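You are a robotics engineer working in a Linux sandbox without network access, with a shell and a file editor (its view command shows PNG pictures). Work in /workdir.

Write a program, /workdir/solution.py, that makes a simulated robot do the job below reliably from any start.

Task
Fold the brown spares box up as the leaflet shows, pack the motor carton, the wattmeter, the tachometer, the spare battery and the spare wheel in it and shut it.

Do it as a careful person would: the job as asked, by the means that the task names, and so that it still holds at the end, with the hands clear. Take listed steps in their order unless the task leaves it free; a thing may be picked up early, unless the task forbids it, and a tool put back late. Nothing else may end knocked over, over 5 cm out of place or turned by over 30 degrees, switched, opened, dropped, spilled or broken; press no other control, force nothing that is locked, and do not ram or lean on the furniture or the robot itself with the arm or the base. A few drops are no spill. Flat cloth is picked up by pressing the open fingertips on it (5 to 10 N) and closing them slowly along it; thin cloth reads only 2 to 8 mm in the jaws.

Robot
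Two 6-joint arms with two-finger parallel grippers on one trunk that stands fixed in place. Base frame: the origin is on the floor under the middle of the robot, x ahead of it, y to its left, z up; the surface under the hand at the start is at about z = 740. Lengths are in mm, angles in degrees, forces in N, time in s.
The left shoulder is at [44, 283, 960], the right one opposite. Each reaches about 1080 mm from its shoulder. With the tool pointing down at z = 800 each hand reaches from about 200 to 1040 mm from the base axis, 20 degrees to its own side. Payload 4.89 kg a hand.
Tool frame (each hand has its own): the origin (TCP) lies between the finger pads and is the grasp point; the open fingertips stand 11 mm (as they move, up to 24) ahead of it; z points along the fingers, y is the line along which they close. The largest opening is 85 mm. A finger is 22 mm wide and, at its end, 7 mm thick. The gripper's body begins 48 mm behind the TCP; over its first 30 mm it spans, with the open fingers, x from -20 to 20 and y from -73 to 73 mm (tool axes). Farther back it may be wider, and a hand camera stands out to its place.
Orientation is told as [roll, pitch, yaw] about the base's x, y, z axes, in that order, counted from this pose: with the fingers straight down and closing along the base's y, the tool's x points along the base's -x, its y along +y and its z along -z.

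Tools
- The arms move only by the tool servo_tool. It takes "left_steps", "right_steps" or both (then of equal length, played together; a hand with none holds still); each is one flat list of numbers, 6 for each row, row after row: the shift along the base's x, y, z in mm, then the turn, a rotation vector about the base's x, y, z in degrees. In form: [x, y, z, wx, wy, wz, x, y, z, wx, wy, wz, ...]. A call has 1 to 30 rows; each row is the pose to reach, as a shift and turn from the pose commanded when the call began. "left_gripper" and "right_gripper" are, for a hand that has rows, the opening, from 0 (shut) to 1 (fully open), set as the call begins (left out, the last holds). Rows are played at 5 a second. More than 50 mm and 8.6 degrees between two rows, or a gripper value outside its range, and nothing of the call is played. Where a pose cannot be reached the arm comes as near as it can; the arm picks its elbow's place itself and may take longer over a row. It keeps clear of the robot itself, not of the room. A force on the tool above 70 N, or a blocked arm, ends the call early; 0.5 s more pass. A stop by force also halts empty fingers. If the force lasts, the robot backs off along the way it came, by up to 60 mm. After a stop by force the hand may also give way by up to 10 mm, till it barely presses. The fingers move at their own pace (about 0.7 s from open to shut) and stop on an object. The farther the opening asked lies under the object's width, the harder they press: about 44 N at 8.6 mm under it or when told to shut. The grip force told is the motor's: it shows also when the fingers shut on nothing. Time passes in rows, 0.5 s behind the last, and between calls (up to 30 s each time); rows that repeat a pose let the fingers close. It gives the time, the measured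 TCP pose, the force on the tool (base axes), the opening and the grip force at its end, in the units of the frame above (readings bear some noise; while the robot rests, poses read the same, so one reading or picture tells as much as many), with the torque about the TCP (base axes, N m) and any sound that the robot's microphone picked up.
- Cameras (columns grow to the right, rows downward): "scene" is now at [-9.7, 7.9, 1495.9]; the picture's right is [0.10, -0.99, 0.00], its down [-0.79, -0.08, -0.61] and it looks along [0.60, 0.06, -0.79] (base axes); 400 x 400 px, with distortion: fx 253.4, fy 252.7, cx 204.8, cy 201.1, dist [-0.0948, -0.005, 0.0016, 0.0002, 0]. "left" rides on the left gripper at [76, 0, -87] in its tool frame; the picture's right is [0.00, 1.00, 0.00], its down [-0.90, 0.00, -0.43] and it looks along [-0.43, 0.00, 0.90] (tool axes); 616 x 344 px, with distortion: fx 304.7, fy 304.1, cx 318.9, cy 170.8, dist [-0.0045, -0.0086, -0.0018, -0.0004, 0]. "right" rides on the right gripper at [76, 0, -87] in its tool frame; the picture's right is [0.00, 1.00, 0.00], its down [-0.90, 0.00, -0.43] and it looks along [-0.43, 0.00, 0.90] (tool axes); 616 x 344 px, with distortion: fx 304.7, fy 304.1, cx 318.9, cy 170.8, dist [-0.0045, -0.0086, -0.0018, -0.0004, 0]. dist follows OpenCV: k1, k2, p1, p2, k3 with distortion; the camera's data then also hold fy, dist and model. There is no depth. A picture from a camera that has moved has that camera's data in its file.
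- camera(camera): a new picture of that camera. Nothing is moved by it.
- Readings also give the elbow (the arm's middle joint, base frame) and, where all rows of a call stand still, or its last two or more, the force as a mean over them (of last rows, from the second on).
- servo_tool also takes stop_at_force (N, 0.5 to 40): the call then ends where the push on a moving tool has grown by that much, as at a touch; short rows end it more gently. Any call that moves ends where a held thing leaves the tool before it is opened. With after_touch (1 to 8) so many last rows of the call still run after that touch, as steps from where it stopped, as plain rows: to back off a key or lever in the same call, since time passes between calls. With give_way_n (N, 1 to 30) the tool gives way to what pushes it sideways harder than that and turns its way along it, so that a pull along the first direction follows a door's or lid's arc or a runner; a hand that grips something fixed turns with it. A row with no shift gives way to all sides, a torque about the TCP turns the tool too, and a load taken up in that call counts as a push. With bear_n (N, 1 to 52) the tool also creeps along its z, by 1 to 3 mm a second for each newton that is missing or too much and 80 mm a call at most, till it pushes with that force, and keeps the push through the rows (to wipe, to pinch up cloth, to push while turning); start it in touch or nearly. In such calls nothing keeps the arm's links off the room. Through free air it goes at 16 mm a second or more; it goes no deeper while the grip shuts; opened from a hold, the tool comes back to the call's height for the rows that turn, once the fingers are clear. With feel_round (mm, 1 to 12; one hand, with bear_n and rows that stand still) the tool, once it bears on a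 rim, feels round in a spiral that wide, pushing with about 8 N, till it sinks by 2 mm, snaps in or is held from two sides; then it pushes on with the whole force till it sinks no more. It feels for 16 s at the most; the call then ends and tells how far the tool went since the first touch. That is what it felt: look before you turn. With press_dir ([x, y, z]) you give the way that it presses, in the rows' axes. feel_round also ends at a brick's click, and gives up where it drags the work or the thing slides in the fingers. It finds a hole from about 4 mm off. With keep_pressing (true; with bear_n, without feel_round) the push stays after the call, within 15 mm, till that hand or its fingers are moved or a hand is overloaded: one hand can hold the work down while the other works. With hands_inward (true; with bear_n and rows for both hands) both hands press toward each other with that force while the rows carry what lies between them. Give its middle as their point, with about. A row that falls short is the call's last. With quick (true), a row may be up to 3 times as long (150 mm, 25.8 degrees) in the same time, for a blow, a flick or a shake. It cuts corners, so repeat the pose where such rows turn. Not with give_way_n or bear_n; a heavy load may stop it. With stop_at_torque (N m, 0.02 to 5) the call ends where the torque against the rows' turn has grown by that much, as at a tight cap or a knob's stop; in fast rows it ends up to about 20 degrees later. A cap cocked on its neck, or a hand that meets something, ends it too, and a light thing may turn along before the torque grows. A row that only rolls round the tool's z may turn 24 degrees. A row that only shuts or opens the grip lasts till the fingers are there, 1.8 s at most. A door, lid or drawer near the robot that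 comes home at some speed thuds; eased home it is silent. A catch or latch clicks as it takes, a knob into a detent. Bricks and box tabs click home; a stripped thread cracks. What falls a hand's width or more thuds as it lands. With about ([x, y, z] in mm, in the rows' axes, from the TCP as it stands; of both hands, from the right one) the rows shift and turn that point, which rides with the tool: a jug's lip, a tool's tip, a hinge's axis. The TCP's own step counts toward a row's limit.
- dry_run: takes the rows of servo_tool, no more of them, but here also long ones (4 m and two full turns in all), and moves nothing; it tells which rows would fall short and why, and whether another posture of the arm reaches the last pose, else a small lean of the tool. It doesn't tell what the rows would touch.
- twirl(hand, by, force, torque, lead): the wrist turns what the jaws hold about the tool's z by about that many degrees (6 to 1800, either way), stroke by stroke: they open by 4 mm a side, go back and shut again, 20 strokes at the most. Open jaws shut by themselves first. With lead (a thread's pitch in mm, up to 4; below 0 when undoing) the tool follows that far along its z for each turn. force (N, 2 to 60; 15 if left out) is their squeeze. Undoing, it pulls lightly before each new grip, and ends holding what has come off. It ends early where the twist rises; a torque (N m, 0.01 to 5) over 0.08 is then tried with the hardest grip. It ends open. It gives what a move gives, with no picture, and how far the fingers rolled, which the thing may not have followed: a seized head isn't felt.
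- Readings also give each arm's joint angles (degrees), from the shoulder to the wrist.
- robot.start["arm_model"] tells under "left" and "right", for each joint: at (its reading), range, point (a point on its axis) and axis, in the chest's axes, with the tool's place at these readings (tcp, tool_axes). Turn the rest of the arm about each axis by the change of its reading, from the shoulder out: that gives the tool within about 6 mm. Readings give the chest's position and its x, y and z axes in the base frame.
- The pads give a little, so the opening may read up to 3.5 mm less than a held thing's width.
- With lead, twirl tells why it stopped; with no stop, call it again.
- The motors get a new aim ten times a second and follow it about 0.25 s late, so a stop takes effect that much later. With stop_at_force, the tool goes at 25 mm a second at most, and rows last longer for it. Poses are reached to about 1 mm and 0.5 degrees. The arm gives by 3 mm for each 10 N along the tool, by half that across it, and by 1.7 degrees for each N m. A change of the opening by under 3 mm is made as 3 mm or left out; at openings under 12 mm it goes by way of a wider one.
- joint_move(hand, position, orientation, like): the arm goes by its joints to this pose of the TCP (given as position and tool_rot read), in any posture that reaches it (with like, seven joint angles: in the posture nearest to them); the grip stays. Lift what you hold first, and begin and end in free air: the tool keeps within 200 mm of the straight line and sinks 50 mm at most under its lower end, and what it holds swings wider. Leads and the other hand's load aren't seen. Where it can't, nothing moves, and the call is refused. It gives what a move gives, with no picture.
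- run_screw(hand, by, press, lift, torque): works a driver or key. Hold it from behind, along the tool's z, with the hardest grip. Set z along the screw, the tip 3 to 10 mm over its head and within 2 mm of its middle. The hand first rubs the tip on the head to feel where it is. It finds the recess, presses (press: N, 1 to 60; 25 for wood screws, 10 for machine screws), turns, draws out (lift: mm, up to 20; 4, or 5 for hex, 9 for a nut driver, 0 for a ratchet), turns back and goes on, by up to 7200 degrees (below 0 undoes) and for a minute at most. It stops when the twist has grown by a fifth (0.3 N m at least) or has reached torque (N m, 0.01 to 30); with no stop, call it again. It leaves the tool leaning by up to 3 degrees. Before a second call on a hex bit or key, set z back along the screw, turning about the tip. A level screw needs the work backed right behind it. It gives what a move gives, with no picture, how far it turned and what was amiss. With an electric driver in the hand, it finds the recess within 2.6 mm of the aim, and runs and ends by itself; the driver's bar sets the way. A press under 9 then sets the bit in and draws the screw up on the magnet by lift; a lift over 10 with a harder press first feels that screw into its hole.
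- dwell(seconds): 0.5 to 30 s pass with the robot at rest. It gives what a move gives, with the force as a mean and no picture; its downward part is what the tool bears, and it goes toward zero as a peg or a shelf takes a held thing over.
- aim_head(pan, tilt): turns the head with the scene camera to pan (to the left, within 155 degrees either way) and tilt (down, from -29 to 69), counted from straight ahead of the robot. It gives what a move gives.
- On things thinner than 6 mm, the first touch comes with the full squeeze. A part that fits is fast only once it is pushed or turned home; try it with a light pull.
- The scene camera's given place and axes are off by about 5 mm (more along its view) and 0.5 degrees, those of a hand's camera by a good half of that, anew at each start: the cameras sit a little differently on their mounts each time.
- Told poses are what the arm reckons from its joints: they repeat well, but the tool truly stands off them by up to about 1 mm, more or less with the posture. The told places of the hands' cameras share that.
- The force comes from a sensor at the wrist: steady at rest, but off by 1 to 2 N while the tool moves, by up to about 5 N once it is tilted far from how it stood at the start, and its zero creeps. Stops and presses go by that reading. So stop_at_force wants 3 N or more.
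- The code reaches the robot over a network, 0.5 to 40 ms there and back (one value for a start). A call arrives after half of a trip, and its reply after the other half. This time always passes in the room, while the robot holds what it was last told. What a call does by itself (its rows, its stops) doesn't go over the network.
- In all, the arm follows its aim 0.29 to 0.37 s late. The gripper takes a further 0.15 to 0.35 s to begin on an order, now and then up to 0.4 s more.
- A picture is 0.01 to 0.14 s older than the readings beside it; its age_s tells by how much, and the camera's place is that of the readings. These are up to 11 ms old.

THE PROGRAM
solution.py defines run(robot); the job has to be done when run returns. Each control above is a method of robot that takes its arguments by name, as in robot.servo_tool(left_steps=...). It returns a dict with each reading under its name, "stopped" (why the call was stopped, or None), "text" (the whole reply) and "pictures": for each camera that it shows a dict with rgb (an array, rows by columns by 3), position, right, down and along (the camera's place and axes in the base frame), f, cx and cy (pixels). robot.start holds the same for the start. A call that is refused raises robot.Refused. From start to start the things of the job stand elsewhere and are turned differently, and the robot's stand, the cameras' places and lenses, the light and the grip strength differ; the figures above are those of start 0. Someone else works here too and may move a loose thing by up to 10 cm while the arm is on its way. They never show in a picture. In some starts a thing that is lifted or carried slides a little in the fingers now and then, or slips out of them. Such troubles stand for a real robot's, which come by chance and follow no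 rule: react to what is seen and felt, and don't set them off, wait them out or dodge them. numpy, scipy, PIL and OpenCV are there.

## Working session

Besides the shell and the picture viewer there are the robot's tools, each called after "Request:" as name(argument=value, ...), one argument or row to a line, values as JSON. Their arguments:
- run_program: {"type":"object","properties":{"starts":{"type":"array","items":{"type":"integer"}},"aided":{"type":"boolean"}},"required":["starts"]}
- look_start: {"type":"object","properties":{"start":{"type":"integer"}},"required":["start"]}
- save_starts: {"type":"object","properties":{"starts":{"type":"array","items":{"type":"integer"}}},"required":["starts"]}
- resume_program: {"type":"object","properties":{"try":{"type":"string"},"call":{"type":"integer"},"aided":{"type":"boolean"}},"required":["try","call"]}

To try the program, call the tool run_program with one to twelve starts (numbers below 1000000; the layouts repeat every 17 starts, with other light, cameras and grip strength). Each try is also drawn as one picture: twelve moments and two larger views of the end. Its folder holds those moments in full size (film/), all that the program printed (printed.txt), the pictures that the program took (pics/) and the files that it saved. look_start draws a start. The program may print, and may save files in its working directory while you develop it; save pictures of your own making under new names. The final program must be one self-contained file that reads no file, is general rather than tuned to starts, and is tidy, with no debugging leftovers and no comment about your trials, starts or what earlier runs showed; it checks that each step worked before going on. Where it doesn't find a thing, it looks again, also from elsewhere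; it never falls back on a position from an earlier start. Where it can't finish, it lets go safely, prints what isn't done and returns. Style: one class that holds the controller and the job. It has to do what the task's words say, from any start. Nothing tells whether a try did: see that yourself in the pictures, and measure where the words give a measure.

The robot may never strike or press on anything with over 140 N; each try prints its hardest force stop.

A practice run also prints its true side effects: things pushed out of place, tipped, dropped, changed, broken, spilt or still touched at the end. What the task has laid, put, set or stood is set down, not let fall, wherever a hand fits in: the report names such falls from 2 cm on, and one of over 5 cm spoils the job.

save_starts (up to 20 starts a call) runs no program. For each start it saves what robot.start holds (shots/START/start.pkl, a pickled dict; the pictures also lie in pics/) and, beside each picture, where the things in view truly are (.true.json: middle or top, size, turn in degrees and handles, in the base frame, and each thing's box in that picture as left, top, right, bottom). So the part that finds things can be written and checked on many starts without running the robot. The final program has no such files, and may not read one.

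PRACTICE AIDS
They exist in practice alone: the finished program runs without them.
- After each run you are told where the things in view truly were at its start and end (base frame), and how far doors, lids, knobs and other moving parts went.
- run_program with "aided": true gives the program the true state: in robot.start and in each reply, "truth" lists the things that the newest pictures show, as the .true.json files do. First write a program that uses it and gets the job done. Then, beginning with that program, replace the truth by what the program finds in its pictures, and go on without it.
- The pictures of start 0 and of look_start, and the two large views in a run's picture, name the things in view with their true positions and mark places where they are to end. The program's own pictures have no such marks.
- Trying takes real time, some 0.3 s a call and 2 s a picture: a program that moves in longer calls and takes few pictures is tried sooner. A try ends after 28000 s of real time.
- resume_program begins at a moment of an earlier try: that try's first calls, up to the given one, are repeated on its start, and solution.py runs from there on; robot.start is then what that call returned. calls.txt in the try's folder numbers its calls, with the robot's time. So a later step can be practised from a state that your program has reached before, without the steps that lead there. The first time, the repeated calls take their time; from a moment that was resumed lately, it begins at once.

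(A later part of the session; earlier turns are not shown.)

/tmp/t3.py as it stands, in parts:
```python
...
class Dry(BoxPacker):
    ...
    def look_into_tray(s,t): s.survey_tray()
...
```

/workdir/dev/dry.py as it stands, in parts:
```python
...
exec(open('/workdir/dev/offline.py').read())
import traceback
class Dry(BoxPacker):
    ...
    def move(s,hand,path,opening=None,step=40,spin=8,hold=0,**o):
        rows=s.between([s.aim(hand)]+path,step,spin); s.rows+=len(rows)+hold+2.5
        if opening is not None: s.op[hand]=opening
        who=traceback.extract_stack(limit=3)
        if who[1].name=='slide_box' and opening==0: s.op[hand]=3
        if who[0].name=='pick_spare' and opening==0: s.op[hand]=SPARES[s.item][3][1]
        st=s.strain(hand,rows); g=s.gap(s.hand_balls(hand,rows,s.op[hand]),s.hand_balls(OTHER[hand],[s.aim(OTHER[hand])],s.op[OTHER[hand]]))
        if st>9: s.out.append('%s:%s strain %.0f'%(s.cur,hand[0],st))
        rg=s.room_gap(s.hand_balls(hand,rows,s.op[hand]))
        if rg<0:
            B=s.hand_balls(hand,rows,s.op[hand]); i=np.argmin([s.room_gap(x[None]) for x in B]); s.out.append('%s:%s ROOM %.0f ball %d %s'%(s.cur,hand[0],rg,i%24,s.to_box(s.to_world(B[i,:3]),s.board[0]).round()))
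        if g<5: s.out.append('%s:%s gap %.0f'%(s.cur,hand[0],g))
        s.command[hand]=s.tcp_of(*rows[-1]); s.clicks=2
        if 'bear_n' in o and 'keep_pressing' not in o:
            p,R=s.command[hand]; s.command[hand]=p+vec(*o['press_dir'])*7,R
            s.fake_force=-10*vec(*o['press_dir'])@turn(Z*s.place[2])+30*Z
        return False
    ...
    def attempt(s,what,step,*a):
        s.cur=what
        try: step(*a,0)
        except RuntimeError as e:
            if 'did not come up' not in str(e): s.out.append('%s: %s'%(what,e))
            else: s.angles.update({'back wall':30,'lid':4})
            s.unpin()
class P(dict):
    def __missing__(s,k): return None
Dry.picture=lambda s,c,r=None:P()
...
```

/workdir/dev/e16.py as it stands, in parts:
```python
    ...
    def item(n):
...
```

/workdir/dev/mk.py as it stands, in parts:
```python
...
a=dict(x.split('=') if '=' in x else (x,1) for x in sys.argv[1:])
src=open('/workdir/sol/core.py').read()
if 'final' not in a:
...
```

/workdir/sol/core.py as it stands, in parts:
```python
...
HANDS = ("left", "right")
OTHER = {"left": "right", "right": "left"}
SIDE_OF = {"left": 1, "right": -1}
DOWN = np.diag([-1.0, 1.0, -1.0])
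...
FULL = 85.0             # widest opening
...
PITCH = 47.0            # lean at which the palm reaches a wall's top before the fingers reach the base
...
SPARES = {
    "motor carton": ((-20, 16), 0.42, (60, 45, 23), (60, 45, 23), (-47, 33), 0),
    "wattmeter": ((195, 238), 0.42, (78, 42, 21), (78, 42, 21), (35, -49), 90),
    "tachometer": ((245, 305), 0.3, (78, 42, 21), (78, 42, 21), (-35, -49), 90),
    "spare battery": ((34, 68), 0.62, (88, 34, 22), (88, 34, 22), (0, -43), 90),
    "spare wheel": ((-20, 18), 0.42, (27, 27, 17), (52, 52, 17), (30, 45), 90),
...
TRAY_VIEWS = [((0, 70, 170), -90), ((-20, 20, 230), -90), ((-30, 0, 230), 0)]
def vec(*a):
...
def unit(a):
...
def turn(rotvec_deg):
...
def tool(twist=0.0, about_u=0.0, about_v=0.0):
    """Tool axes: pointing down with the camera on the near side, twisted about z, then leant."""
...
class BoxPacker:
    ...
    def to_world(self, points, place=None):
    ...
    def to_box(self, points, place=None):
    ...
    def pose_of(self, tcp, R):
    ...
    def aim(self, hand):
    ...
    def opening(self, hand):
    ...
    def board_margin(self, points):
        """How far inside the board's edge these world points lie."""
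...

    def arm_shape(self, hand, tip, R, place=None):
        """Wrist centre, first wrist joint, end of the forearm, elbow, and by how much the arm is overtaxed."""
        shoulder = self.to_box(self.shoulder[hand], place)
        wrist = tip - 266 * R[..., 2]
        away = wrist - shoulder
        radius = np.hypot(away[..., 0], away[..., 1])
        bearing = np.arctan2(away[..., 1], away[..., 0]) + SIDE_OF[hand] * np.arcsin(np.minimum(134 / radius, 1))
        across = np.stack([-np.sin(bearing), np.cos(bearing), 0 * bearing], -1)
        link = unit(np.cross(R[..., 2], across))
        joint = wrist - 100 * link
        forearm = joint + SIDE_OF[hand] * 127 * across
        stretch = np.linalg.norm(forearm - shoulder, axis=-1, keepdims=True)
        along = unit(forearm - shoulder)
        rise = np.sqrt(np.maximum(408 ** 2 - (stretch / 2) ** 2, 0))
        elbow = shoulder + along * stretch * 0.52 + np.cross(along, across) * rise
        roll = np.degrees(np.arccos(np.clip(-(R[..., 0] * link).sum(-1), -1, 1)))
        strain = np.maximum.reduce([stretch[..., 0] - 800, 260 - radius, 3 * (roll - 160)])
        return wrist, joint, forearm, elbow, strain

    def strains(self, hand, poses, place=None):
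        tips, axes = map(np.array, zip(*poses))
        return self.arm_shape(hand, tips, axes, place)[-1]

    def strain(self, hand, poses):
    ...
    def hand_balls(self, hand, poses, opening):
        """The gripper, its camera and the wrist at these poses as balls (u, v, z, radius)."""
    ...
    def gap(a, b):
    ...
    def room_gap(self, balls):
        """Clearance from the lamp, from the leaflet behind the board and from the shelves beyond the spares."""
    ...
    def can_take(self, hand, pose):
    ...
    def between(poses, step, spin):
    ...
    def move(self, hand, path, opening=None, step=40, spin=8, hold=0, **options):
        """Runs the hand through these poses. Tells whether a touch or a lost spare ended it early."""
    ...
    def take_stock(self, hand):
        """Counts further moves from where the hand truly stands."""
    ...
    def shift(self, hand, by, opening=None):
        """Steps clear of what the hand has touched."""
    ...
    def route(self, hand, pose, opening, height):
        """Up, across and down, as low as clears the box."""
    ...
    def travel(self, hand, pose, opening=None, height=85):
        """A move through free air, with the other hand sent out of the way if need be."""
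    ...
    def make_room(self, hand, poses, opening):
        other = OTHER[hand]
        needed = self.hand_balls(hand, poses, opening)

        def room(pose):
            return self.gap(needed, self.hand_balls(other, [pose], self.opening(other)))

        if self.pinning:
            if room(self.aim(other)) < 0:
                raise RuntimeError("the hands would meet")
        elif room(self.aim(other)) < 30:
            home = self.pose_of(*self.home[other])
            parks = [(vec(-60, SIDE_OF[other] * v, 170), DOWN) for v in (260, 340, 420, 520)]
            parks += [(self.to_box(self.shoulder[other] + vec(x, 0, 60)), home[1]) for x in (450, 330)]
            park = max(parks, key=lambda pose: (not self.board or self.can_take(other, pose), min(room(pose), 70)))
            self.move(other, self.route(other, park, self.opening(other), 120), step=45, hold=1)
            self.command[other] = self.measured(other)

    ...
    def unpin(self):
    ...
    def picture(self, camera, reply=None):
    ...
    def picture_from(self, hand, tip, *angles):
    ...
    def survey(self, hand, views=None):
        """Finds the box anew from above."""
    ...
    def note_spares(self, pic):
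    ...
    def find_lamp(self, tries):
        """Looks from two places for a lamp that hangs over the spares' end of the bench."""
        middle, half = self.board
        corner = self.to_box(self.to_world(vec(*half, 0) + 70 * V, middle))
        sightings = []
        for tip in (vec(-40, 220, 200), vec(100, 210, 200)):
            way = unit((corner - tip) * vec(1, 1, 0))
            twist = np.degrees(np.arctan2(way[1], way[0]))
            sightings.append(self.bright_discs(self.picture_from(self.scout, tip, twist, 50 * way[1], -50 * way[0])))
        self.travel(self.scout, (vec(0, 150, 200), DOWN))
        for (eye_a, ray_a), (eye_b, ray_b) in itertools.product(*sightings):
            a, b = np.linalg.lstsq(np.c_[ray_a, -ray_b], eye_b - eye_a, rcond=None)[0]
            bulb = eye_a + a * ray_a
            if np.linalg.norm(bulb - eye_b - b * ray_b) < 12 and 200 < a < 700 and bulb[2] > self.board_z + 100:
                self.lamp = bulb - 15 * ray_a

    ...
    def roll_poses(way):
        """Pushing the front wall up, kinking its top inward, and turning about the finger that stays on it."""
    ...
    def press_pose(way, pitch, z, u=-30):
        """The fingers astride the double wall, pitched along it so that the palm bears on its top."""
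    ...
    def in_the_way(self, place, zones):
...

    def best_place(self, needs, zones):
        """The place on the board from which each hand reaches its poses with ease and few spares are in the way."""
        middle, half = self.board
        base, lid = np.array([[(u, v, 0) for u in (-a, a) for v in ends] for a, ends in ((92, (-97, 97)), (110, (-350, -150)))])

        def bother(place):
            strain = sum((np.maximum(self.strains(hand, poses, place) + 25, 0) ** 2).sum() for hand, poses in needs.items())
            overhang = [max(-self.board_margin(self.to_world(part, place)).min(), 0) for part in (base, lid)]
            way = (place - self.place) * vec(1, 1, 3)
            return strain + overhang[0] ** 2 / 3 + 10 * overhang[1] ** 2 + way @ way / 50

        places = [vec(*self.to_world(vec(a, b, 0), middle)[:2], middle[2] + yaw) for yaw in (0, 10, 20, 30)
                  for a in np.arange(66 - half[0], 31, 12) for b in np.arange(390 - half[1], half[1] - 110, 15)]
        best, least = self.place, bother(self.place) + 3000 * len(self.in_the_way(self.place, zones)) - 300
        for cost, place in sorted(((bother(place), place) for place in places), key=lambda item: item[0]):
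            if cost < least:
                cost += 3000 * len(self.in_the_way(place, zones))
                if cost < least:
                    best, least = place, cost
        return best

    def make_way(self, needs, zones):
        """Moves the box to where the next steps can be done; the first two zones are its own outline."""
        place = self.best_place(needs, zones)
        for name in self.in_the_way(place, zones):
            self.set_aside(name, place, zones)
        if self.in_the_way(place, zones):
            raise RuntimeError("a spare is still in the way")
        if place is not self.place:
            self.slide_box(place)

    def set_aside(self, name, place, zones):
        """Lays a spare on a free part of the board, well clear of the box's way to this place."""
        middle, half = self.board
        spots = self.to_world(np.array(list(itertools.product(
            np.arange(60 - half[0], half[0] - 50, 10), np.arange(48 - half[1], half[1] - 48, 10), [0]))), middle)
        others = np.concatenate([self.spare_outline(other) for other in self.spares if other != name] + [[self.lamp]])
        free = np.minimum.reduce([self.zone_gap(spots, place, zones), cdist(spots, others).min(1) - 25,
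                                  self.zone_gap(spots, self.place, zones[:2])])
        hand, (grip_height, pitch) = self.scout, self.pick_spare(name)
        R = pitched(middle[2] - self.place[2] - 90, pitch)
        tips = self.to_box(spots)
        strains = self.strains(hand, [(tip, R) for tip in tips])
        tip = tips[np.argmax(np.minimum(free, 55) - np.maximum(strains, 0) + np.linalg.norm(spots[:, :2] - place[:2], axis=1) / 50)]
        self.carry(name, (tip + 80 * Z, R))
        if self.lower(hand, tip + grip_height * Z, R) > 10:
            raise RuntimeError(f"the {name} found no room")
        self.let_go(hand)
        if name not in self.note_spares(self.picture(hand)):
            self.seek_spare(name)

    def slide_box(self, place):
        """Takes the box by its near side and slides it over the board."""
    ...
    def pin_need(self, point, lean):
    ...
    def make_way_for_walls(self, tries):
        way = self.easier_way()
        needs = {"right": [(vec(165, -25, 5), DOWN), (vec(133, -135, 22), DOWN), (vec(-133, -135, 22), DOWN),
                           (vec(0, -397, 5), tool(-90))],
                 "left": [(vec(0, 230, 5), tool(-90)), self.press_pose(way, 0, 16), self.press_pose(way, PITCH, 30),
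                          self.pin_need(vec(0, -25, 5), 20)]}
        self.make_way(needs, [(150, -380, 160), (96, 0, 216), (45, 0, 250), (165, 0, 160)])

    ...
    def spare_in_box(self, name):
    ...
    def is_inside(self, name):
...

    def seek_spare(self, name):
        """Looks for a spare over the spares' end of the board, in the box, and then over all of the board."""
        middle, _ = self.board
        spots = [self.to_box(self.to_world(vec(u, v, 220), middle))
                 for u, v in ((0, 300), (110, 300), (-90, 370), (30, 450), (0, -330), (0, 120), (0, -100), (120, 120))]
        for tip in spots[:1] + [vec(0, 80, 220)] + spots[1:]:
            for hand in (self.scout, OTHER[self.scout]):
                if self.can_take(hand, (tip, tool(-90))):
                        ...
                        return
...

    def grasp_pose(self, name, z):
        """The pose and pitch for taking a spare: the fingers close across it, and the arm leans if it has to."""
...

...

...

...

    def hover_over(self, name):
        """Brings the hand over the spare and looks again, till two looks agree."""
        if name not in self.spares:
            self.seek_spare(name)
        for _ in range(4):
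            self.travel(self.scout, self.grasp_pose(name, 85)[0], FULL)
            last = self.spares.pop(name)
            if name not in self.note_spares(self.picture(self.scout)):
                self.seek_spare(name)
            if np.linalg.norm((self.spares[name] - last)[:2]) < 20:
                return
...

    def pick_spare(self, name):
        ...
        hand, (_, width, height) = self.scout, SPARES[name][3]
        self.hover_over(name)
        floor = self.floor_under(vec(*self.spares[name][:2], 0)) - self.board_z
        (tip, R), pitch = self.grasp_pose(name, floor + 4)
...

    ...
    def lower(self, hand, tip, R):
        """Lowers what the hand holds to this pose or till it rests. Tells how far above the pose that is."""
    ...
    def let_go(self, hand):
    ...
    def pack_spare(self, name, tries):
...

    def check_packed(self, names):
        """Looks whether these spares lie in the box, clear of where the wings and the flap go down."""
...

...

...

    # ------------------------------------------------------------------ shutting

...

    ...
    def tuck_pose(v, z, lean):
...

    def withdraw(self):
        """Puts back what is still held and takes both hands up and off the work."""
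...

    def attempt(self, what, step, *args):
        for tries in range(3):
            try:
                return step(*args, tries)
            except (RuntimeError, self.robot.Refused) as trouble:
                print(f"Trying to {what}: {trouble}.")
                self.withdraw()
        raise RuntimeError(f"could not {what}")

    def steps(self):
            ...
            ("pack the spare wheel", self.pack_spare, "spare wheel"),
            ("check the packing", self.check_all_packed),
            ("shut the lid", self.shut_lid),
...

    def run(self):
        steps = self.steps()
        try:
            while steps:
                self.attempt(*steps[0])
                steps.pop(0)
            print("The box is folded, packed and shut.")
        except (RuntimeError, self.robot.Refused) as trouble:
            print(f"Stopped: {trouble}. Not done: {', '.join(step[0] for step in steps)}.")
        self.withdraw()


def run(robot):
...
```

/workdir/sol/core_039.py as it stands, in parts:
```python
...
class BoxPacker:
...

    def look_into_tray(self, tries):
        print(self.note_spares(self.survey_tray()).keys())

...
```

```bash
cd /workdir; cp sol/core.py sol/core_047pre.py; python3 - <<'E'
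import re
p='/workdir/sol/core.py'; s=open(p).read()
def rep(a,b,c=1):
    global s
    assert s.count(a)>=1,a
    assert c!=1 or s.count(a)==1,(s.count(a),a)
    s=s.replace(a,b)
rep('for tip in (vec(-40, 220, 200), vec(100, 210, 200)):','for tip in (vec(-100, 220, 200), vec(50, 220, 200)):')
rep('''    def arm_shape(self, hand, tip, R, place=None):''','''    def arm_shape(self, hand, tip, R):''')
rep('shoulder = self.to_box(self.shoulder[hand], place)','shoulder = self.to_box(self.shoulder[hand])')
rep('''    def strains(self, hand, poses, place=None):
        tips, axes = map(np.array, zip(*poses))
        return self.arm_shape(hand, tips, axes, place)[-1]
''','''    def strains(self, hand, poses):
        tips, axes = map(np.array, zip(*poses))
        return self.arm_shape(hand, tips, axes)[-1]
''')
a=s.index('    def best_place('); b=s.index('    def make_way(')
s=s[:a]+'''    def trouble_at(self, place, needs):
        """How hard it would be for each hand to take its poses with the box at this place."""
        cost, spin = 0, turn(Z * (place[2] - self.place[2]))
        for hand, poses in needs.items():
            tips, axes = map(np.array, zip(*poses))
            poses = list(zip(self.to_box(self.to_world(tips, place)), spin @ axes))
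            strains, room = self.strains(hand, poses), self.room_gap(self.hand_balls(hand, poses, 60))
            cost += (np.maximum(strains + 25, 0) ** 2).sum() + 1000 * (max(strains.max() - 4, 0) + max(4 - room, 0))
        for width, ends, weight in ((92, (-97, 97), 0.3), (110, (-350, -150), 10)):
            corners = np.array([(u, v, 0) for u in (-width, width) for v in ends])
            cost += weight * max(-self.board_margin(self.to_world(corners, place)).min(), 0) ** 2
        return cost + (((place - self.place) * vec(1, 1, 20)) ** 2).sum() / 50

    def best_place(self, needs, zones):
        """The place on the board from which each hand reaches its poses with ease and few spares are in the way."""
        middle, half = self.board
        places = [vec(*self.to_world(vec(a, b, 0), middle)[:2], middle[2] + yaw) for yaw in (0, 9, 18, 27)
                  for a in np.arange(54 - half[0], 31, 12) for b in np.arange(390 - half[1], half[1] - 110, 15)]
        best = self.place
        least = self.trouble_at(best, needs) + 3000 * len(self.in_the_way(best, zones)) - 300
        for cost, place in sorted(((self.trouble_at(place, needs), place) for place in places), key=lambda item: item[0]):
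            if cost < least:
                cost += 3000 * len(self.in_the_way(place, zones))
                if cost < least:
                    best, least = place, cost
        return best

'''+s[b:]
rep('''                           (vec(0, -397, 5), tool(-90))],
                 "left": [self.pin_need(vec(0, -235, 5), 15), self.tuck_pose(84, 59, 8)]}''','''                           (vec(0, -397, 5), tool(-90)), (vec(0, -390, 12), tool(-90, 50))],
                 "left": [self.pin_need(vec(0, -235, 5), 15), self.tuck_pose(84, 59, 8), self.tuck_pose(100, 18, 32)]}''')
open(p,'w').write(s)
E
cd dev; for l in "0 1 2 3 4 5 6 7 8" "9 10 11 12 13 14 15 16"; do OMP_NUM_THREADS=1 python3 dry.py $l 2>&1 | grep -v '^     \|The box is' | cut -c1-1200 & done; wait
```

```text
9 | time 695 cpu 5 | look for the lamp:l ROOM -13 ball 20 [-344.  572.  492.] | to[-43. -29.]+0 | way-1 | to[-55.  31.]+0 | cart[ 90   0 -10] | watt[-90   0   0] | tach[-90   0   0] | batt[-88   8 -10] | whee[-60   0   0]
10 | time 682 cpu 4 | look for the lamp:l ROOM -32 ball 20 [-285.  591.  576.] | to[ 5. 31.]+0 | way1 | stay | cart[ 90   0 -10] | watt[-90   8   0] | tach[-90   8   0] | batt[0 0 0] | whee[-60   0   0]
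11 | time 691 cpu 4 | look for the lamp:l ROOM -3 ball 20 [-392.  575.  484.] | to[-55. -59.]+0 | way-1 | to[-55. -14.]+0 | cart[ 90   0 -10] | watt[-90   0   0] | tach[-90   0   0] | batt[6 0 0] | whee[-60   0   0]
12 | time 705 cpu 5 | look for the lamp:l ROOM -56 ball 20 [-119.  615.  580.] | to[-31.   1.]+0 | way-1 | to[-55.  46.]+0 | cart[-90  32   0] | watt[-90   8   0] | tach[-90   8   0] | batt[ 3 15  1] | whee[-60   0   0]
13 | time 688 cpu 5 | to[-55. -59.]+0 | way-1 | to[-55.  46.]+0 | cart[ 90   0 -10] | watt[-90   0   0] | tach[-90   0   0] | batt[-77   2 -10] | whee[-60   0   0]
14 | time 663 cpu 5 | look for the lamp:l ROOM -15 ball 20 [-243.  574.  550.] | stay | way1 | cart[ 90   0 -10] | watt[-90   0   0] | tach[-90   0   0] | batt[-90  16  -5] | whee[-60   0   0]
15 | time 704 cpu 5 | look for the lamp:l ROOM -34 ball 20 [-334.  593.  566.] | to[-19. -14.]+0 | way-1 | to[-55.  46.]+0 | cart[-90  32   0] | watt[-90   8   0] | tach[-90   8   0] | batt[-24  14  -6] | whee[-60   0   0]
16 | time 857 cpu 9 | to[-103.  136.]+27 | batt[-4  0  0] | aside[ 111. -401.] | whee[-60   0   0] | aside[  11. -401.] | fold the near back ear:l gap -21 | fold and lock the front wall:l strain 14 | fold and lock the front wall:l strain 13 | fold and lock the front wall:l strain 10 | way-1 | fold and lock the front wall:l strain 16 | to[-115.  331.]+27 | make way for the lid:l strain 21 | watt[-117    0    0] | aside[ -99. -401.] | tach[-117    0    0] | aside[ 111. -271.] | fold the near wing:l ROOM -7 ball 20 [-359.  566.  392.] | fold the near wing:l strain 10 | fold the far wing:l strain 12 | stand the lid up:l ROOM -16 ball 20 [-346.  575.  331.] | cart[63 -5 -9] | pack the motor carton:l ROOM -16 ball 20 [-346.  575.  361.] | batt[-117    0    0] | shut the lid:l ROOM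 -47 ball 17 [-329.  606.  366.] | shut the lid:l ROOM -50 ball 20 [-345.  625.  299.] | shut the lid:l ROOM -47 ball 20 [-348.  629.  301.] | shut the lid:l ROOM -47 ball 20 [-348.  629.  327.]
0 | time 695 cpu 5 | stay | way1 | to[-43.  46.]+9 | cart[-99  32  -5] | watt[-99   8  -1] | tach[-99   8  -1] | pack the spare battery:l ROOM -7 ball 17 [237. 245. 260.] | batt[-15  18  12] | whee[-60   0   0]
1 | time 657 cpu 5 | look for the lamp:l ROOM -44 ball 20 [-319.  603.  480.] | stay | way1 | cart[ 90   0 -10] | watt[-90   0   0] | tach[-90   0   0] | batt[3 0 0] | whee[-60   0   0]
2 | time 697 cpu 4 | look for the lamp:l ROOM -19 ball 20 [-376.  584.  556.] | to[-55. -59.]+0 | way-1 | to[-55.  31.]+0 | cart[ 90   0 -10] | watt[-90   0   0] | tach[-90   0   0] | batt[119  -9 -16] | whee[-60   0   0]
3 | time 700 cpu 4 | look for the lamp:l ROOM -85 ball 20 [-176.  644.  502.] | stay | way-1 | to[-19.  91.]+0 | cart[-90  32   0] | watt[-90   8   0] | tach[-90  16   0] | batt[-126   10  -13] | whee[-60   0   0]
4 | time 666 cpu 5 | to[-31.  16.]+0 | way1 | stay | cart[ 90   0 -10] | watt[-90   0   0] | tach[-90   0   0] | batt[-100   -3  -15] | whee[-60   0   0]
5 | time 665 cpu 5 | to[-7. 16.]+0 | way1 | stay | cart[ 90   0 -10] | watt[-90   0   0] | tach[-90   0   0] | batt[-32   0   0] | whee[-60   0   0]
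6 | time 669 cpu 5 | look for the lamp:l ROOM -12 ball 20 [-257.  571.  562.] | to[-43.  16.]+0 | way1 | stay | cart[ 90   0 -10] | watt[-90   0   0] | tach[-90   0   0] | batt[-104    0    0] | whee[-60   0   0]
7 | time 710 cpu 8 | look for the lamp:l ROOM -58 ball 20 [-221.  617.  478.] | to[-31. -29.]+0 | fold the near back ear:l gap -23 | way-1 | to[-55.  91.]+0 | cart[-90  32   0] | watt[-90   8   0] | tach[-90   8   0] | batt[0 0 0] | whee[-60   0   0]
8 | time 656 cpu 5 | look for the lamp:l ROOM -38 ball 20 [-84. 597. 478.] | stay | way1 | cart[ 90   0 -10] | watt[-90   0   0] | tach[-90   0   0] | batt[-19   5  -2] | whee[-60   0   0]
```

```bash
cd /workdir/dev; sed -i "s|        if g<5: s.out.append('%s:%s gap %.0f'%(s.cur,hand\[0\],g))|        if g<5: s.out.append('%s:%s gap %.0f'%(s.cur,hand[0],g)); VERB and print([f.name for f in traceback.extract_stack()][-5:],hand,s.aim(hand)[0].round(),tool_angles(s.aim(hand)[1]).round(),[(p.round(),tool_angles(R).round()) for p,R in path],'other',s.aim(OTHER[hand])[0].round(),tool_angles(s.aim(OTHER[hand])[1]).round())|" dry.py; sed -i "s|^import traceback|import traceback, os\nVERB=os.environ.get('VERB')|" dry.py; VERB=1 python3 dry.py 7 16 | grep make_room\\\|travel | cut -c1-700
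```

```text
['survey', 'picture_from', 'travel', 'make_room', 'move'] left [-22. -35. 113.] [  0. -20. -35.] [(array([-22., -35., 120.]), array([  0., -20., -35.])), (array([-60., 340., 170.]), array([ 0.,  0., -0.])), (array([-60., 340., 170.]), array([ 0.,  0., -0.]))] other [  0.  90. 220.] [-90.   0.  -0.]
['survey', 'picture_from', 'travel', 'make_room', 'move'] left [-22.  -0. 112.] [  0.  -0. -40.] [(array([-22.,  -0., 120.]), array([  0.,  -0., -40.])), (array([-60., 340., 170.]), array([ 0.,  0., -0.])), (array([-60., 340., 170.]), array([ 0.,  0., -0.]))] other [  0.  90. 220.] [-90.   0.  -0.]
```

```bash
cd /workdir; python3 - <<'E'
p='/workdir/sol/core.py'; s=open(p).read()
def rep(a,b,c=1):
    global s
    assert s.count(a)>=1,a
    assert c!=1 or s.count(a)==1,(s.count(a),a)
    s=s.replace(a,b)
rep('''            park = max(parks, key=lambda pose: (not self.board or self.can_take(other, pose), min(room(pose), 70)))
            self.move(other, self.route(other, park, self.opening(other), 120), step=45, hold=1)
''','''            self.move(other, max((self.route(other, park, self.opening(other), 120) for park in parks), key=merit),
                      step=45, hold=1)
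''')
rep('''        if self.pinning:
            if room(self.aim(other)) < 0:
                raise''','''        def merit(path):
            passing = self.hand_balls(other, self.between([self.aim(other)] + path, 40, 20), self.opening(other))
            return (min(self.gap(passing, self.hand_balls(hand, [self.aim(hand)], self.opening(hand))), 8),
                    not self.board or self.can_take(other, path[-1]), min(room(path[-1]), 70))

        if self.pinning:
            if room(self.aim(other)) < 0:
                raise''')
rep('''"left": [(vec(0, 230, 5), tool(-90)), self.press_pose(way, 0, 16), self.press_pose(way, PITCH, 30),
                          self.pin_need(vec(0, -25, 5), 20)]}''','''"left": [(vec(0, 230, 5), tool(-90)), self.roll_poses(way)[1][2], self.press_pose(way, 0, 60),
                          self.press_pose(way, PITCH, 30), self.pin_need(vec(0, -25, 5), 20)]}''')
rep('self.pin_need(vec(0, -235, 5), 15)','self.pin_need(vec(0, -235, 5), 28)')
open(p,'w').write(s)
E
cd dev; for l in "0 1 2 3 4 5 6 7 8" "9 10 11 12 13 14 15 16"; do OMP_NUM_THREADS=1 python3 dry.py $l 2>&1 | grep -v '^     \|The box is' | sed -E 's/look for the lamp:l ROOM[^|]*\| //; s/\| (cart|watt|tach|whee)\[[^|]*//g' | cut -c1-1200 & done; wait
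```

```text
9 | time 679 cpu 5 | to[-43. -29.]+0 | way-1 | stay | batt[-88   8 -10] 
10 | time 682 cpu 4 | to[ 5. 31.]+0 | way1 | stay | batt[0 0 0] 
11 | time 674 cpu 4 | to[-55. -59.]+0 | way-1 | stay | batt[6 0 0] 
12 | time 689 cpu 4 | to[-31.   1.]+0 | way-1 | stay | batt[ 3 15  1] 
13 | time 690 cpu 4 | to[-55. -59.]+0 | way-1 | to[-55.   1.]+0 | batt[-77   2 -10] 
14 | time 663 cpu 4 | stay | way1 | batt[-90  16  -5] 
15 | time 702 cpu 4 | to[-19. -14.]+0 | way-1 | to[-43.   1.]+0 | batt[-24  14  -6] 
16 | time 860 cpu 8 | to[-115.  181.]+27 | aside[ 111. -401.] | batt[-4  0  0] | aside[   1. -401.] | aside[ -99. -401.] | way-1 | to[-115.  331.]+27 | aside[ 111. -281.] | fold the near wing:l ROOM -7 ball 20 [-359.  566.  392.] | fold the near wing:l strain 10 | fold the far wing:l strain 12 | stand the lid up:l ROOM -16 ball 20 [-346.  575.  331.] | pack the motor carton:l ROOM -16 ball 20 [-346.  575.  361.] | batt[-117    0    0] | shut the lid:l ROOM -47 ball 17 [-329.  606.  366.] | shut the lid:l ROOM -50 ball 20 [-345.  625.  299.] | shut the lid:l ROOM -47 ball 20 [-348.  629.  301.] | shut the lid:l ROOM -47 ball 20 [-348.  629.  327.]
0 | time 679 cpu 5 | stay | way1 | pack the spare battery:l ROOM -7 ball 17 [237. 245. 260.] | batt[-12  18  13] 
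1 | time 657 cpu 5 | stay | way1 | batt[3 0 0] 
2 | time 698 cpu 4 | to[-55. -59.]+0 | way-1 | to[-55. -29.]+0 | batt[119  -9 -16] 
3 | time 682 cpu 4 | stay | way-1 | batt[-126   10  -13] 
4 | time 666 cpu 4 | to[-31.  16.]+0 | way1 | stay | batt[-100   -3  -15] 
5 | time 665 cpu 4 | to[-7. 16.]+0 | way1 | stay | batt[-32   0   0] 
6 | time 669 cpu 5 | to[-43.  16.]+0 | way1 | stay | batt[-104    0    0] 
7 | time 713 cpu 7 | to[-31. -29.]+0 | fold the near back ear:l ROOM -20 ball 17 [-348.  579.  531.] | fold the near back ear:l gap 3 | fold the near back ear:l ROOM -22 ball 20 [-373.  582.  485.] | way-1 | to[-55.  46.]+0 | batt[0 0 0] 
8 | time 656 cpu 5 | stay | way1 | batt[-19   5  -2] 
```

```bash
cd /workdir; python3 - <<'E'
p='/workdir/sol/core.py'; s=open(p).read()
def rep(a,b,c=1):
    global s
    assert s.count(a)>=1,a
    assert c!=1 or s.count(a)==1,(s.count(a),a)
    s=s.replace(a,b)
rep('''            home = self.pose_of(*self.home[other])
            parks = [(vec(-60, SIDE_OF[other] * v, 170), DOWN) for v in (260, 340, 420, 520)]
            parks += [(self.to_box(self.shoulder[other] + vec(x, 0, 60)), home[1]) for x in (450, 330)]
''','''            back = unit(self.to_box(self.shoulder[other]) * vec(1, 1, 0))
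            parks = [(vec(-60, SIDE_OF[other] * v, 170), DOWN) for v in (260, 340, 420, 520)]
            parks += [(back * distance + 170 * Z, DOWN) for distance in (300, 380, 460)]
''')
open(p,'w').write(s)
E
cd dev; cat > t_16.py <<'E'
import sys; args=sys.argv[1:]; sys.argv=sys.argv[:1]
exec(open('/workdir/dev/dry.py').read())
class D(Dry):
    def best_place(s,needs,zones):
        for st in ((-115,205,27),(-115,331,27)):
            pl=vec(*s.to_world(vec(*st[:2],0),s.board[0])[:2],s.board[0][2]+st[2]); old=s.place; print(st,s.trouble_at(pl,needs),s.in_the_way(pl,zones)); s.place=pl
            for h,ps in needs.items(): print('  ',h,s.strains(h,ps).round(),[round(s.room_gap(s.hand_balls(h,[p],60))) for p in ps])
            s.place=old
        return super().best_place(needs,zones)
b=D(16); b.pins=[]; b.run()
E
python3 t_16.py
```

```text
Traceback (most recent call last):
  File "/workdir/dev/t_16.py", line 10, in <module>
    b=D(16); b.pins=[]; b.run()
                        ~~~~~^^
  File "/workdir/sol/core.py", line 1416, in run
    self.attempt(*steps[0])
    ~~~~~~~~~~~~^^^^^^^^^^^
  File "<string>", line 66, in attempt
  File "/workdir/sol/core.py", line 1387, in <lambda>
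    ("find the blank", lambda tries: self.study_bench()),
                                     ~~~~~~~~~~~~~~~~^^
  File "<string>", line 31, in study_bench
NameError: name 'n' is not defined. Did you mean: 'np'?
```

```bash
cd /workdir/dev; sed -i 's/^b=D(16)/n=16; b=D(16)/' t_16.py; python3 t_16.py
```

```text
(-115, 205, 27) 8400.94880321644 ['wattmeter', 'tachometer', 'spare battery', 'spare wheel']
   right [-320. -281.  -16. -203.] [135, 120, 357, 99]
   left [-135.  -33.  -16.  -18.  -60.] [34, 136, 115, 173, 189]
(-115, 331, 27) 61738.69455931308 ['wattmeter', 'tachometer', 'spare battery', 'spare wheel']
   right [-228. -292. -104. -216.] [30, 120, 348, 99]
   left [-132.  -51.    0.    6.  -93.] [-45, 46, 13, 92, 120]
(-115, 205, 27) 69667.79863468869 []
   right [-306.  -11.  -74. -203. -300. -199.] [36, 307, 99, 99, 48, 226]
   left [  64.  -75. -146.] [198, 107, 19]
(-115, 331, 27) 54290.13930549685 ['wattmeter']
   right [-295.  -52. -121. -216. -296. -175.] [36, 307, 99, 99, 48, 160]
   left [  17.  -86. -142.] [191, 0, -34]
The box is folded, packed and shut.
```

```bash
cd /workdir; python3 - <<'E'
p='/workdir/sol/core.py'; s=open(p).read()
def rep(a,b,c=1):
    global s
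    assert s.count(a)>=1,a
    assert c!=1 or s.count(a)==1,(s.count(a),a)
    s=s.replace(a,b)
rep('''"left": [self.pin_need(vec(0, -235, 5), 28), self.tuck_pose(84, 59, 8), self.tuck_pose(100, 18, 32)]}''',
'''"left": [self.pin_need(vec(0, -215, 5), 18 if self.scout == "left" else 45),
                          self.tuck_pose(84, 59, 8), self.tuck_pose(100, 18, 32), self.tuck_pose(125, 62, 20)]}''')
# checks of the packing
a=s.index('    def seek_spare('); b=s.index('    def grasp_pose(')
s=s[:a]+'''    def look_for(self, name):
        """Looks for a spare over the spares' end of the board, in the box, and then over all of the board."""
        middle, _ = self.board
        spots = [self.to_box(self.to_world(vec(u, v, 220), middle))
                 for u, v in ((0, 300), (110, 300), (-90, 370), (30, 450), (0, -330), (0, 120), (0, -100), (120, 120))]
        for tip in spots[:1] + [vec(0, 80, 220)] + spots[1:]:
            able = [hand for hand in (self.scout, OTHER[self.scout]) if self.can_take(hand, (tip, tool(-90)))]
            if able and name in self.note_spares(self.picture_from(able[0], tip, -90)):
                return True
        return False

    def seek_spare(self, name):
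        if not self.look_for(name):
            raise RuntimeError(f"the {name} is not to be seen")

'''+s[b:]
a=s.index('    def check_packed('); b=s.index('    # ------------------------------------------------------------------ shutting')
s=s[:a]+'''    def look_into_tray(self, names):
        for name in names:
            self.spares.pop(name, None)
        for view in TRAY_VIEWS:
            self.note_spares(self.survey(self.scout, [view] + TRAY_VIEWS))
            if all(name in self.spares for name in names):
                return

    def wall_gap(self, name):
        """How far a spare in the box lies from the sides and the front wall, where the wings and the flap go down."""
        middle, yaw = self.spare_in_box(name)
        length, width, _ = SPARES[name][3]
        reach = np.abs(turn(Z * yaw)) @ vec(length, width, 0) / 2 if length > width else width / 2
        return 89 - max((abs(middle) + reach)[0], (middle + reach)[1])

    def draw_from_walls(self, name, gap):
        """A fingertip on its top draws a spare in the box toward the middle, till it is this far from the walls."""
        for _ in range(3):
            if self.wall_gap(name) >= gap:
                return
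            hand, middle, height = self.scout, self.spare_in_box(name)[0], SPARES[name][3][2]
            way = -unit(middle * vec(1, middle[1] > 0, 0)) * min(gap + 10 - self.wall_gap(name), np.linalg.norm(middle))
            self.travel(hand, (middle + 70 * Z, tool(-90)), 0)
            self.move(hand, [(middle + Z * height, tool(-90))], step=4, stop_at_force=4)
            self.move(hand, [(self.aim(hand)[0] + way, tool(-90))], step=3, bear_n=6, press_dir=[0, 0, -1])
            self.shift(hand, (85 - self.tip(hand)[2]) * Z)
            self.look_into_tray([name])
            if not self.is_inside(name):
                raise RuntimeError(f"the {name} is not to be seen in the box")

    def spread_meters(self, tries):
        """Pushes the two meters to the sides, which opens a berth between them. Without it the battery lies on top."""
        hand, R = self.scout, tool(-90)
        self.travel(hand, (vec(0, -49, 34), R), 0)
        if not self.move(hand, [(vec(0, -49, 9), R)], step=5, stop_at_force=7):
            self.move(hand, [(vec(u, -49, 9), R) for u in (-26, 26, 0)], step=8)
        self.shift(hand, 70 * Z)

    def check_packing(self, tries):
        """A packed spare that is seen neither in the box nor outside it lies under another."""
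        self.look_into_tray(SPARES)
        for name in SPARES:
            if name in self.spares or self.look_for(name):
                if not self.is_inside(name):
                    self.pack_spare(name, tries)
                self.draw_from_walls(name, 4)

'''+s[b:]
rep('''        self.let_go(hand)
        self.check_packed([name])
''','''        self.let_go(hand)
        self.look_into_tray([name])
        if not self.is_inside(name):
            raise RuntimeError(f"the {name} is not to be seen in the box")
''')
rep('self.check_all_packed','self.check_packing')
rep('''        self.hover_over(name)
        floor =''','''        if name not in self.spares:
            self.seek_spare(name)
        if self.is_inside(name):
            self.draw_from_walls(name, 20)
        self.hover_over(name)
        floor =''')
rep('''        """Brings the hand over the spare and looks again, till two looks agree."""
        if name not in self.spares:
            self.seek_spare(name)
''','''        """Brings the hand over the spare and looks again, till two looks agree."""
''')
rep('''        steps = self.steps()
        try:
            while steps:
                self.attempt(*steps[0])
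                steps.pop(0)
            print("The box is folded, packed and shut.")
        except (RuntimeError, self.robot.Refused) as trouble:
            print(f"Stopped: {trouble}. Not done: {', '.join(step[0] for step in steps)}.")
        self.withdraw()
''','''        steps = self.steps()
        while steps and self.attempt(*steps[0]):
            steps.pop(0)
        self.withdraw()
        print(f"Not done: {', '.join(step[0] for step in steps)}." if steps else "The box is folded, packed and shut.")
''')
rep('''        for tries in range(3):
            try:
                return step(*args, tries)
            except (RuntimeError, self.robot.Refused) as trouble:
                print(f"Trying to {what}: {trouble}.")
                self.withdraw()
        raise RuntimeError(f"could not {what}")
''','''        for tries in range(4):
            try:
                step(*args, tries)
                return True
            except (RuntimeError, self.robot.Refused) as trouble:
                print(f"Trying to {what}: {trouble}.")
                self.withdraw()
        return False
''')
a=s.index('    def withdraw('); b=s.index('    def attempt(')
s=s[:a]+'''    def lift_clear(self, hand):
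        self.take_stock(hand)
        if self.tip(hand)[2] < 100:
            self.shift(hand, (110 - self.tip(hand)[2]) * Z)

    def put_back(self, hand):
        if self.carrying:
            tip, R = self.carrying
            self.travel(hand, (tip + 70 * Z, R))
            self.lower(hand, tip, R)
            self.let_go(hand)

    def withdraw(self):
        """Takes both hands up and off the work and puts back what is still held."""
        worker, holder = sorted(HANDS, key=lambda hand: hand == self.pinning)
        self.pinning = None
        for action, hand in ((self.lift_clear, worker), (self.lift_clear, holder), (self.put_back, self.scout)):
            try:
                action(hand)
            except (RuntimeError, self.robot.Refused) as trouble:
                print(f"Withdrawing: {trouble}.")

'''+s[b:]
open(p,'w').write(s)
p='/workdir/dev/dry.py'; s=open(p).read()
rep('def check_packed(','def look_into_tray(')
rep('''            s.unpin()
''','''            s.unpin()
        return True
''')
open(p,'w').write(s)
E
cd dev; for l in "0 1 2 3 4 5 6 7 8" "9 10 11 12 13 14 15 16"; do OMP_NUM_THREADS=1 python3 dry.py $l 2>&1 | grep -v '^     \|The box is' | sed -E 's/look for the lamp:l ROOM[^|]*\| //; s/\| (cart|watt|tach|whee)\[[^|]*//g' | cut -c1-1200 & done; wait
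```

```text
9 | time 695 cpu 5 | to[-43. -29.]+0 | way-1 | to[-55.   1.]+0 | batt[-88   8 -10] 
10 | time 682 cpu 5 | to[ 5. 31.]+0 | way1 | stay | batt[0 0 0] 
11 | time 674 cpu 5 | to[-55. -59.]+0 | way-1 | stay | batt[6 0 0] 
12 | time 703 cpu 5 | to[-31.   1.]+0 | way-1 | to[-43.  16.]+0 | batt[ 3 15  1] 
13 | time 690 cpu 5 | to[-55. -59.]+0 | way-1 | to[-55.   1.]+0 | batt[-77   2 -10] 
14 | time 663 cpu 5 | stay | way1 | batt[-90  16  -5] 
15 | time 705 cpu 5 | to[-19. -14.]+0 | way-1 | to[-31.  31.]+0 | batt[-24  14  -6] 
16 | time 801 cpu 8 | to[-115.  181.]+27 | aside[ 111. -401.] | batt[-4  0  0] | aside[   1. -401.] | aside[ -99. -401.] | way-1 | to[-115.  211.]+27 | batt[-117    0    0]
0 | time 679 cpu 5 | stay | way1 | pack the spare battery:l ROOM -7 ball 17 [237. 245. 260.] | batt[-12  18  13] 
1 | time 657 cpu 5 | stay | way1 | batt[3 0 0] 
2 | time 698 cpu 5 | to[-55. -59.]+0 | way-1 | to[-55. -14.]+0 | batt[119  -9 -16] 
3 | time 696 cpu 5 | stay | way-1 | to[-19.  61.]+0 | batt[-126   10  -13] 
4 | time 666 cpu 5 | to[-31.  16.]+0 | way1 | stay | batt[-100   -3  -15] 
5 | time 665 cpu 5 | to[-7. 16.]+0 | way1 | stay | batt[-32   0   0] 
6 | time 669 cpu 5 | to[-43.  16.]+0 | way1 | stay | batt[-104    0    0] 
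7 | time 710 cpu 7 | to[-31. -29.]+0 | way-1 | to[-55.  61.]+0 | batt[0 0 0] 
8 | time 656 cpu 5 | stay | way1 | batt[-19   5  -2] 
```

```bash
cd /workdir; python3 - <<'E'
p='/workdir/sol/core.py'; s=open(p).read()
def rep(a,b,c=1):
    global s
    assert s.count(a)==1,(s.count(a),a)
    s=s.replace(a,b)
rep('''        self.let_go(hand)
        self.look_into_tray([name])
        if not self.is_inside(name):
            raise RuntimeError(f"the {name} is not to be seen in the box")
''','''        self.let_go(hand)
        if self.lies_outside(name):
            raise RuntimeError(f"the {name} is not in the box")
''')
rep('''    def wall_gap(self''','''    def lies_outside(self, name):
        """A spare that was set down in the box and is seen neither there nor elsewhere is hidden by another."""
        if name not in self.spares:
            self.look_into_tray([name])
        return (name in self.spares or self.look_for(name)) and not self.is_inside(name)

    def wall_gap(self''')
rep('''        """A packed spare that is seen neither in the box nor outside it lies under another."""
        self.look_into_tray(SPARES)
        for name in SPARES:
            if name in self.spares or self.look_for(name):
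                if not self.is_inside(name):
                    self.pack_spare(name, tries)
                self.draw_from_walls(name, 4)
''','''        self.look_into_tray(SPARES)
        for name in SPARES:
            if self.lies_outside(name):
                self.pack_spare(name, tries)
            self.draw_from_walls(name, 3)
''')
rep('''            if self.wall_gap(name) >= gap:
                return''','''            if not self.is_inside(name) or self.wall_gap(name) >= gap:
                return''')
rep('''            self.look_into_tray([name])
            if not self.is_inside(name):
                raise RuntimeError(f"the {name} is not to be seen in the box")
''','''            self.look_into_tray([name])
''')
rep('''        if name not in self.spares:
            self.seek_spare(name)
        if self.is_inside(name):
            self.draw_from_walls(name, 20)
        self.hover_over(name)
''','''        self.seek_spare(name)
        self.draw_from_walls(name, 20)
        self.hover_over(name)
''')
rep('''        if not self.look_for(name):
            raise''','''        if name not in self.spares and not self.look_for(name):
            raise''')
rep('''        for _ in range(4):
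            self.travel(self.scout, self.grasp_pose(name, 85)[0], FULL)
            last = self.spares.pop(name)
            if name not in self.note_spares(self.picture(self.scout)):
                self.seek_spare(name)
''','''        self.seek_spare(name)
        for _ in range(4):
            self.travel(self.scout, self.grasp_pose(name, 85)[0], FULL)
            last = self.spares.pop(name)
            self.note_spares(self.picture(self.scout))
            self.seek_spare(name)
''')
rep('''        if name not in self.note_spares(self.picture(hand)):
            self.seek_spare(name)
''','''        self.note_spares(self.picture(hand))
        self.seek_spare(name)
''')
open(p,'w').write(s)
E
cd dev; python3 dry.py 16 | cut -c1-400; cd ..; python3 dev/mk.py
```

```text
The box is folded, packed and shut.
16 | time 791 cpu 8 | to[-115.  181.]+27 | tach[-90   0   0] | aside[ 111. -401.] | batt[-4  0  0] | aside[   1. -401.] | whee[-60   0   0] | aside[ -99. -401.] | way-1 | to[-115.  211.]+27 | cart[63 -5 -9] | watt[-117    0    0] | tach[-117    0    0] | batt[-117    0    0]
     l[ 0 85][  0 -28 -28] l[-30  65][  0 -25   0] r[  0 -65][ 0 20  0] l[-22   0][  0   0 -40] l[ 0 30][  0 -20   0] l[ 0 30][  0 -20   0] r[  0 -50][ 0 20  0] l[ -8 -22][-45 -20   0] l[  0 -25][  0 -20   0] l[   0 -189][-90 -39 -10] l[ -20 -215][  0 -28 -28] l[ -22 -225][  0 -35 -20] l[  0 -25][  0 -30   0]
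```

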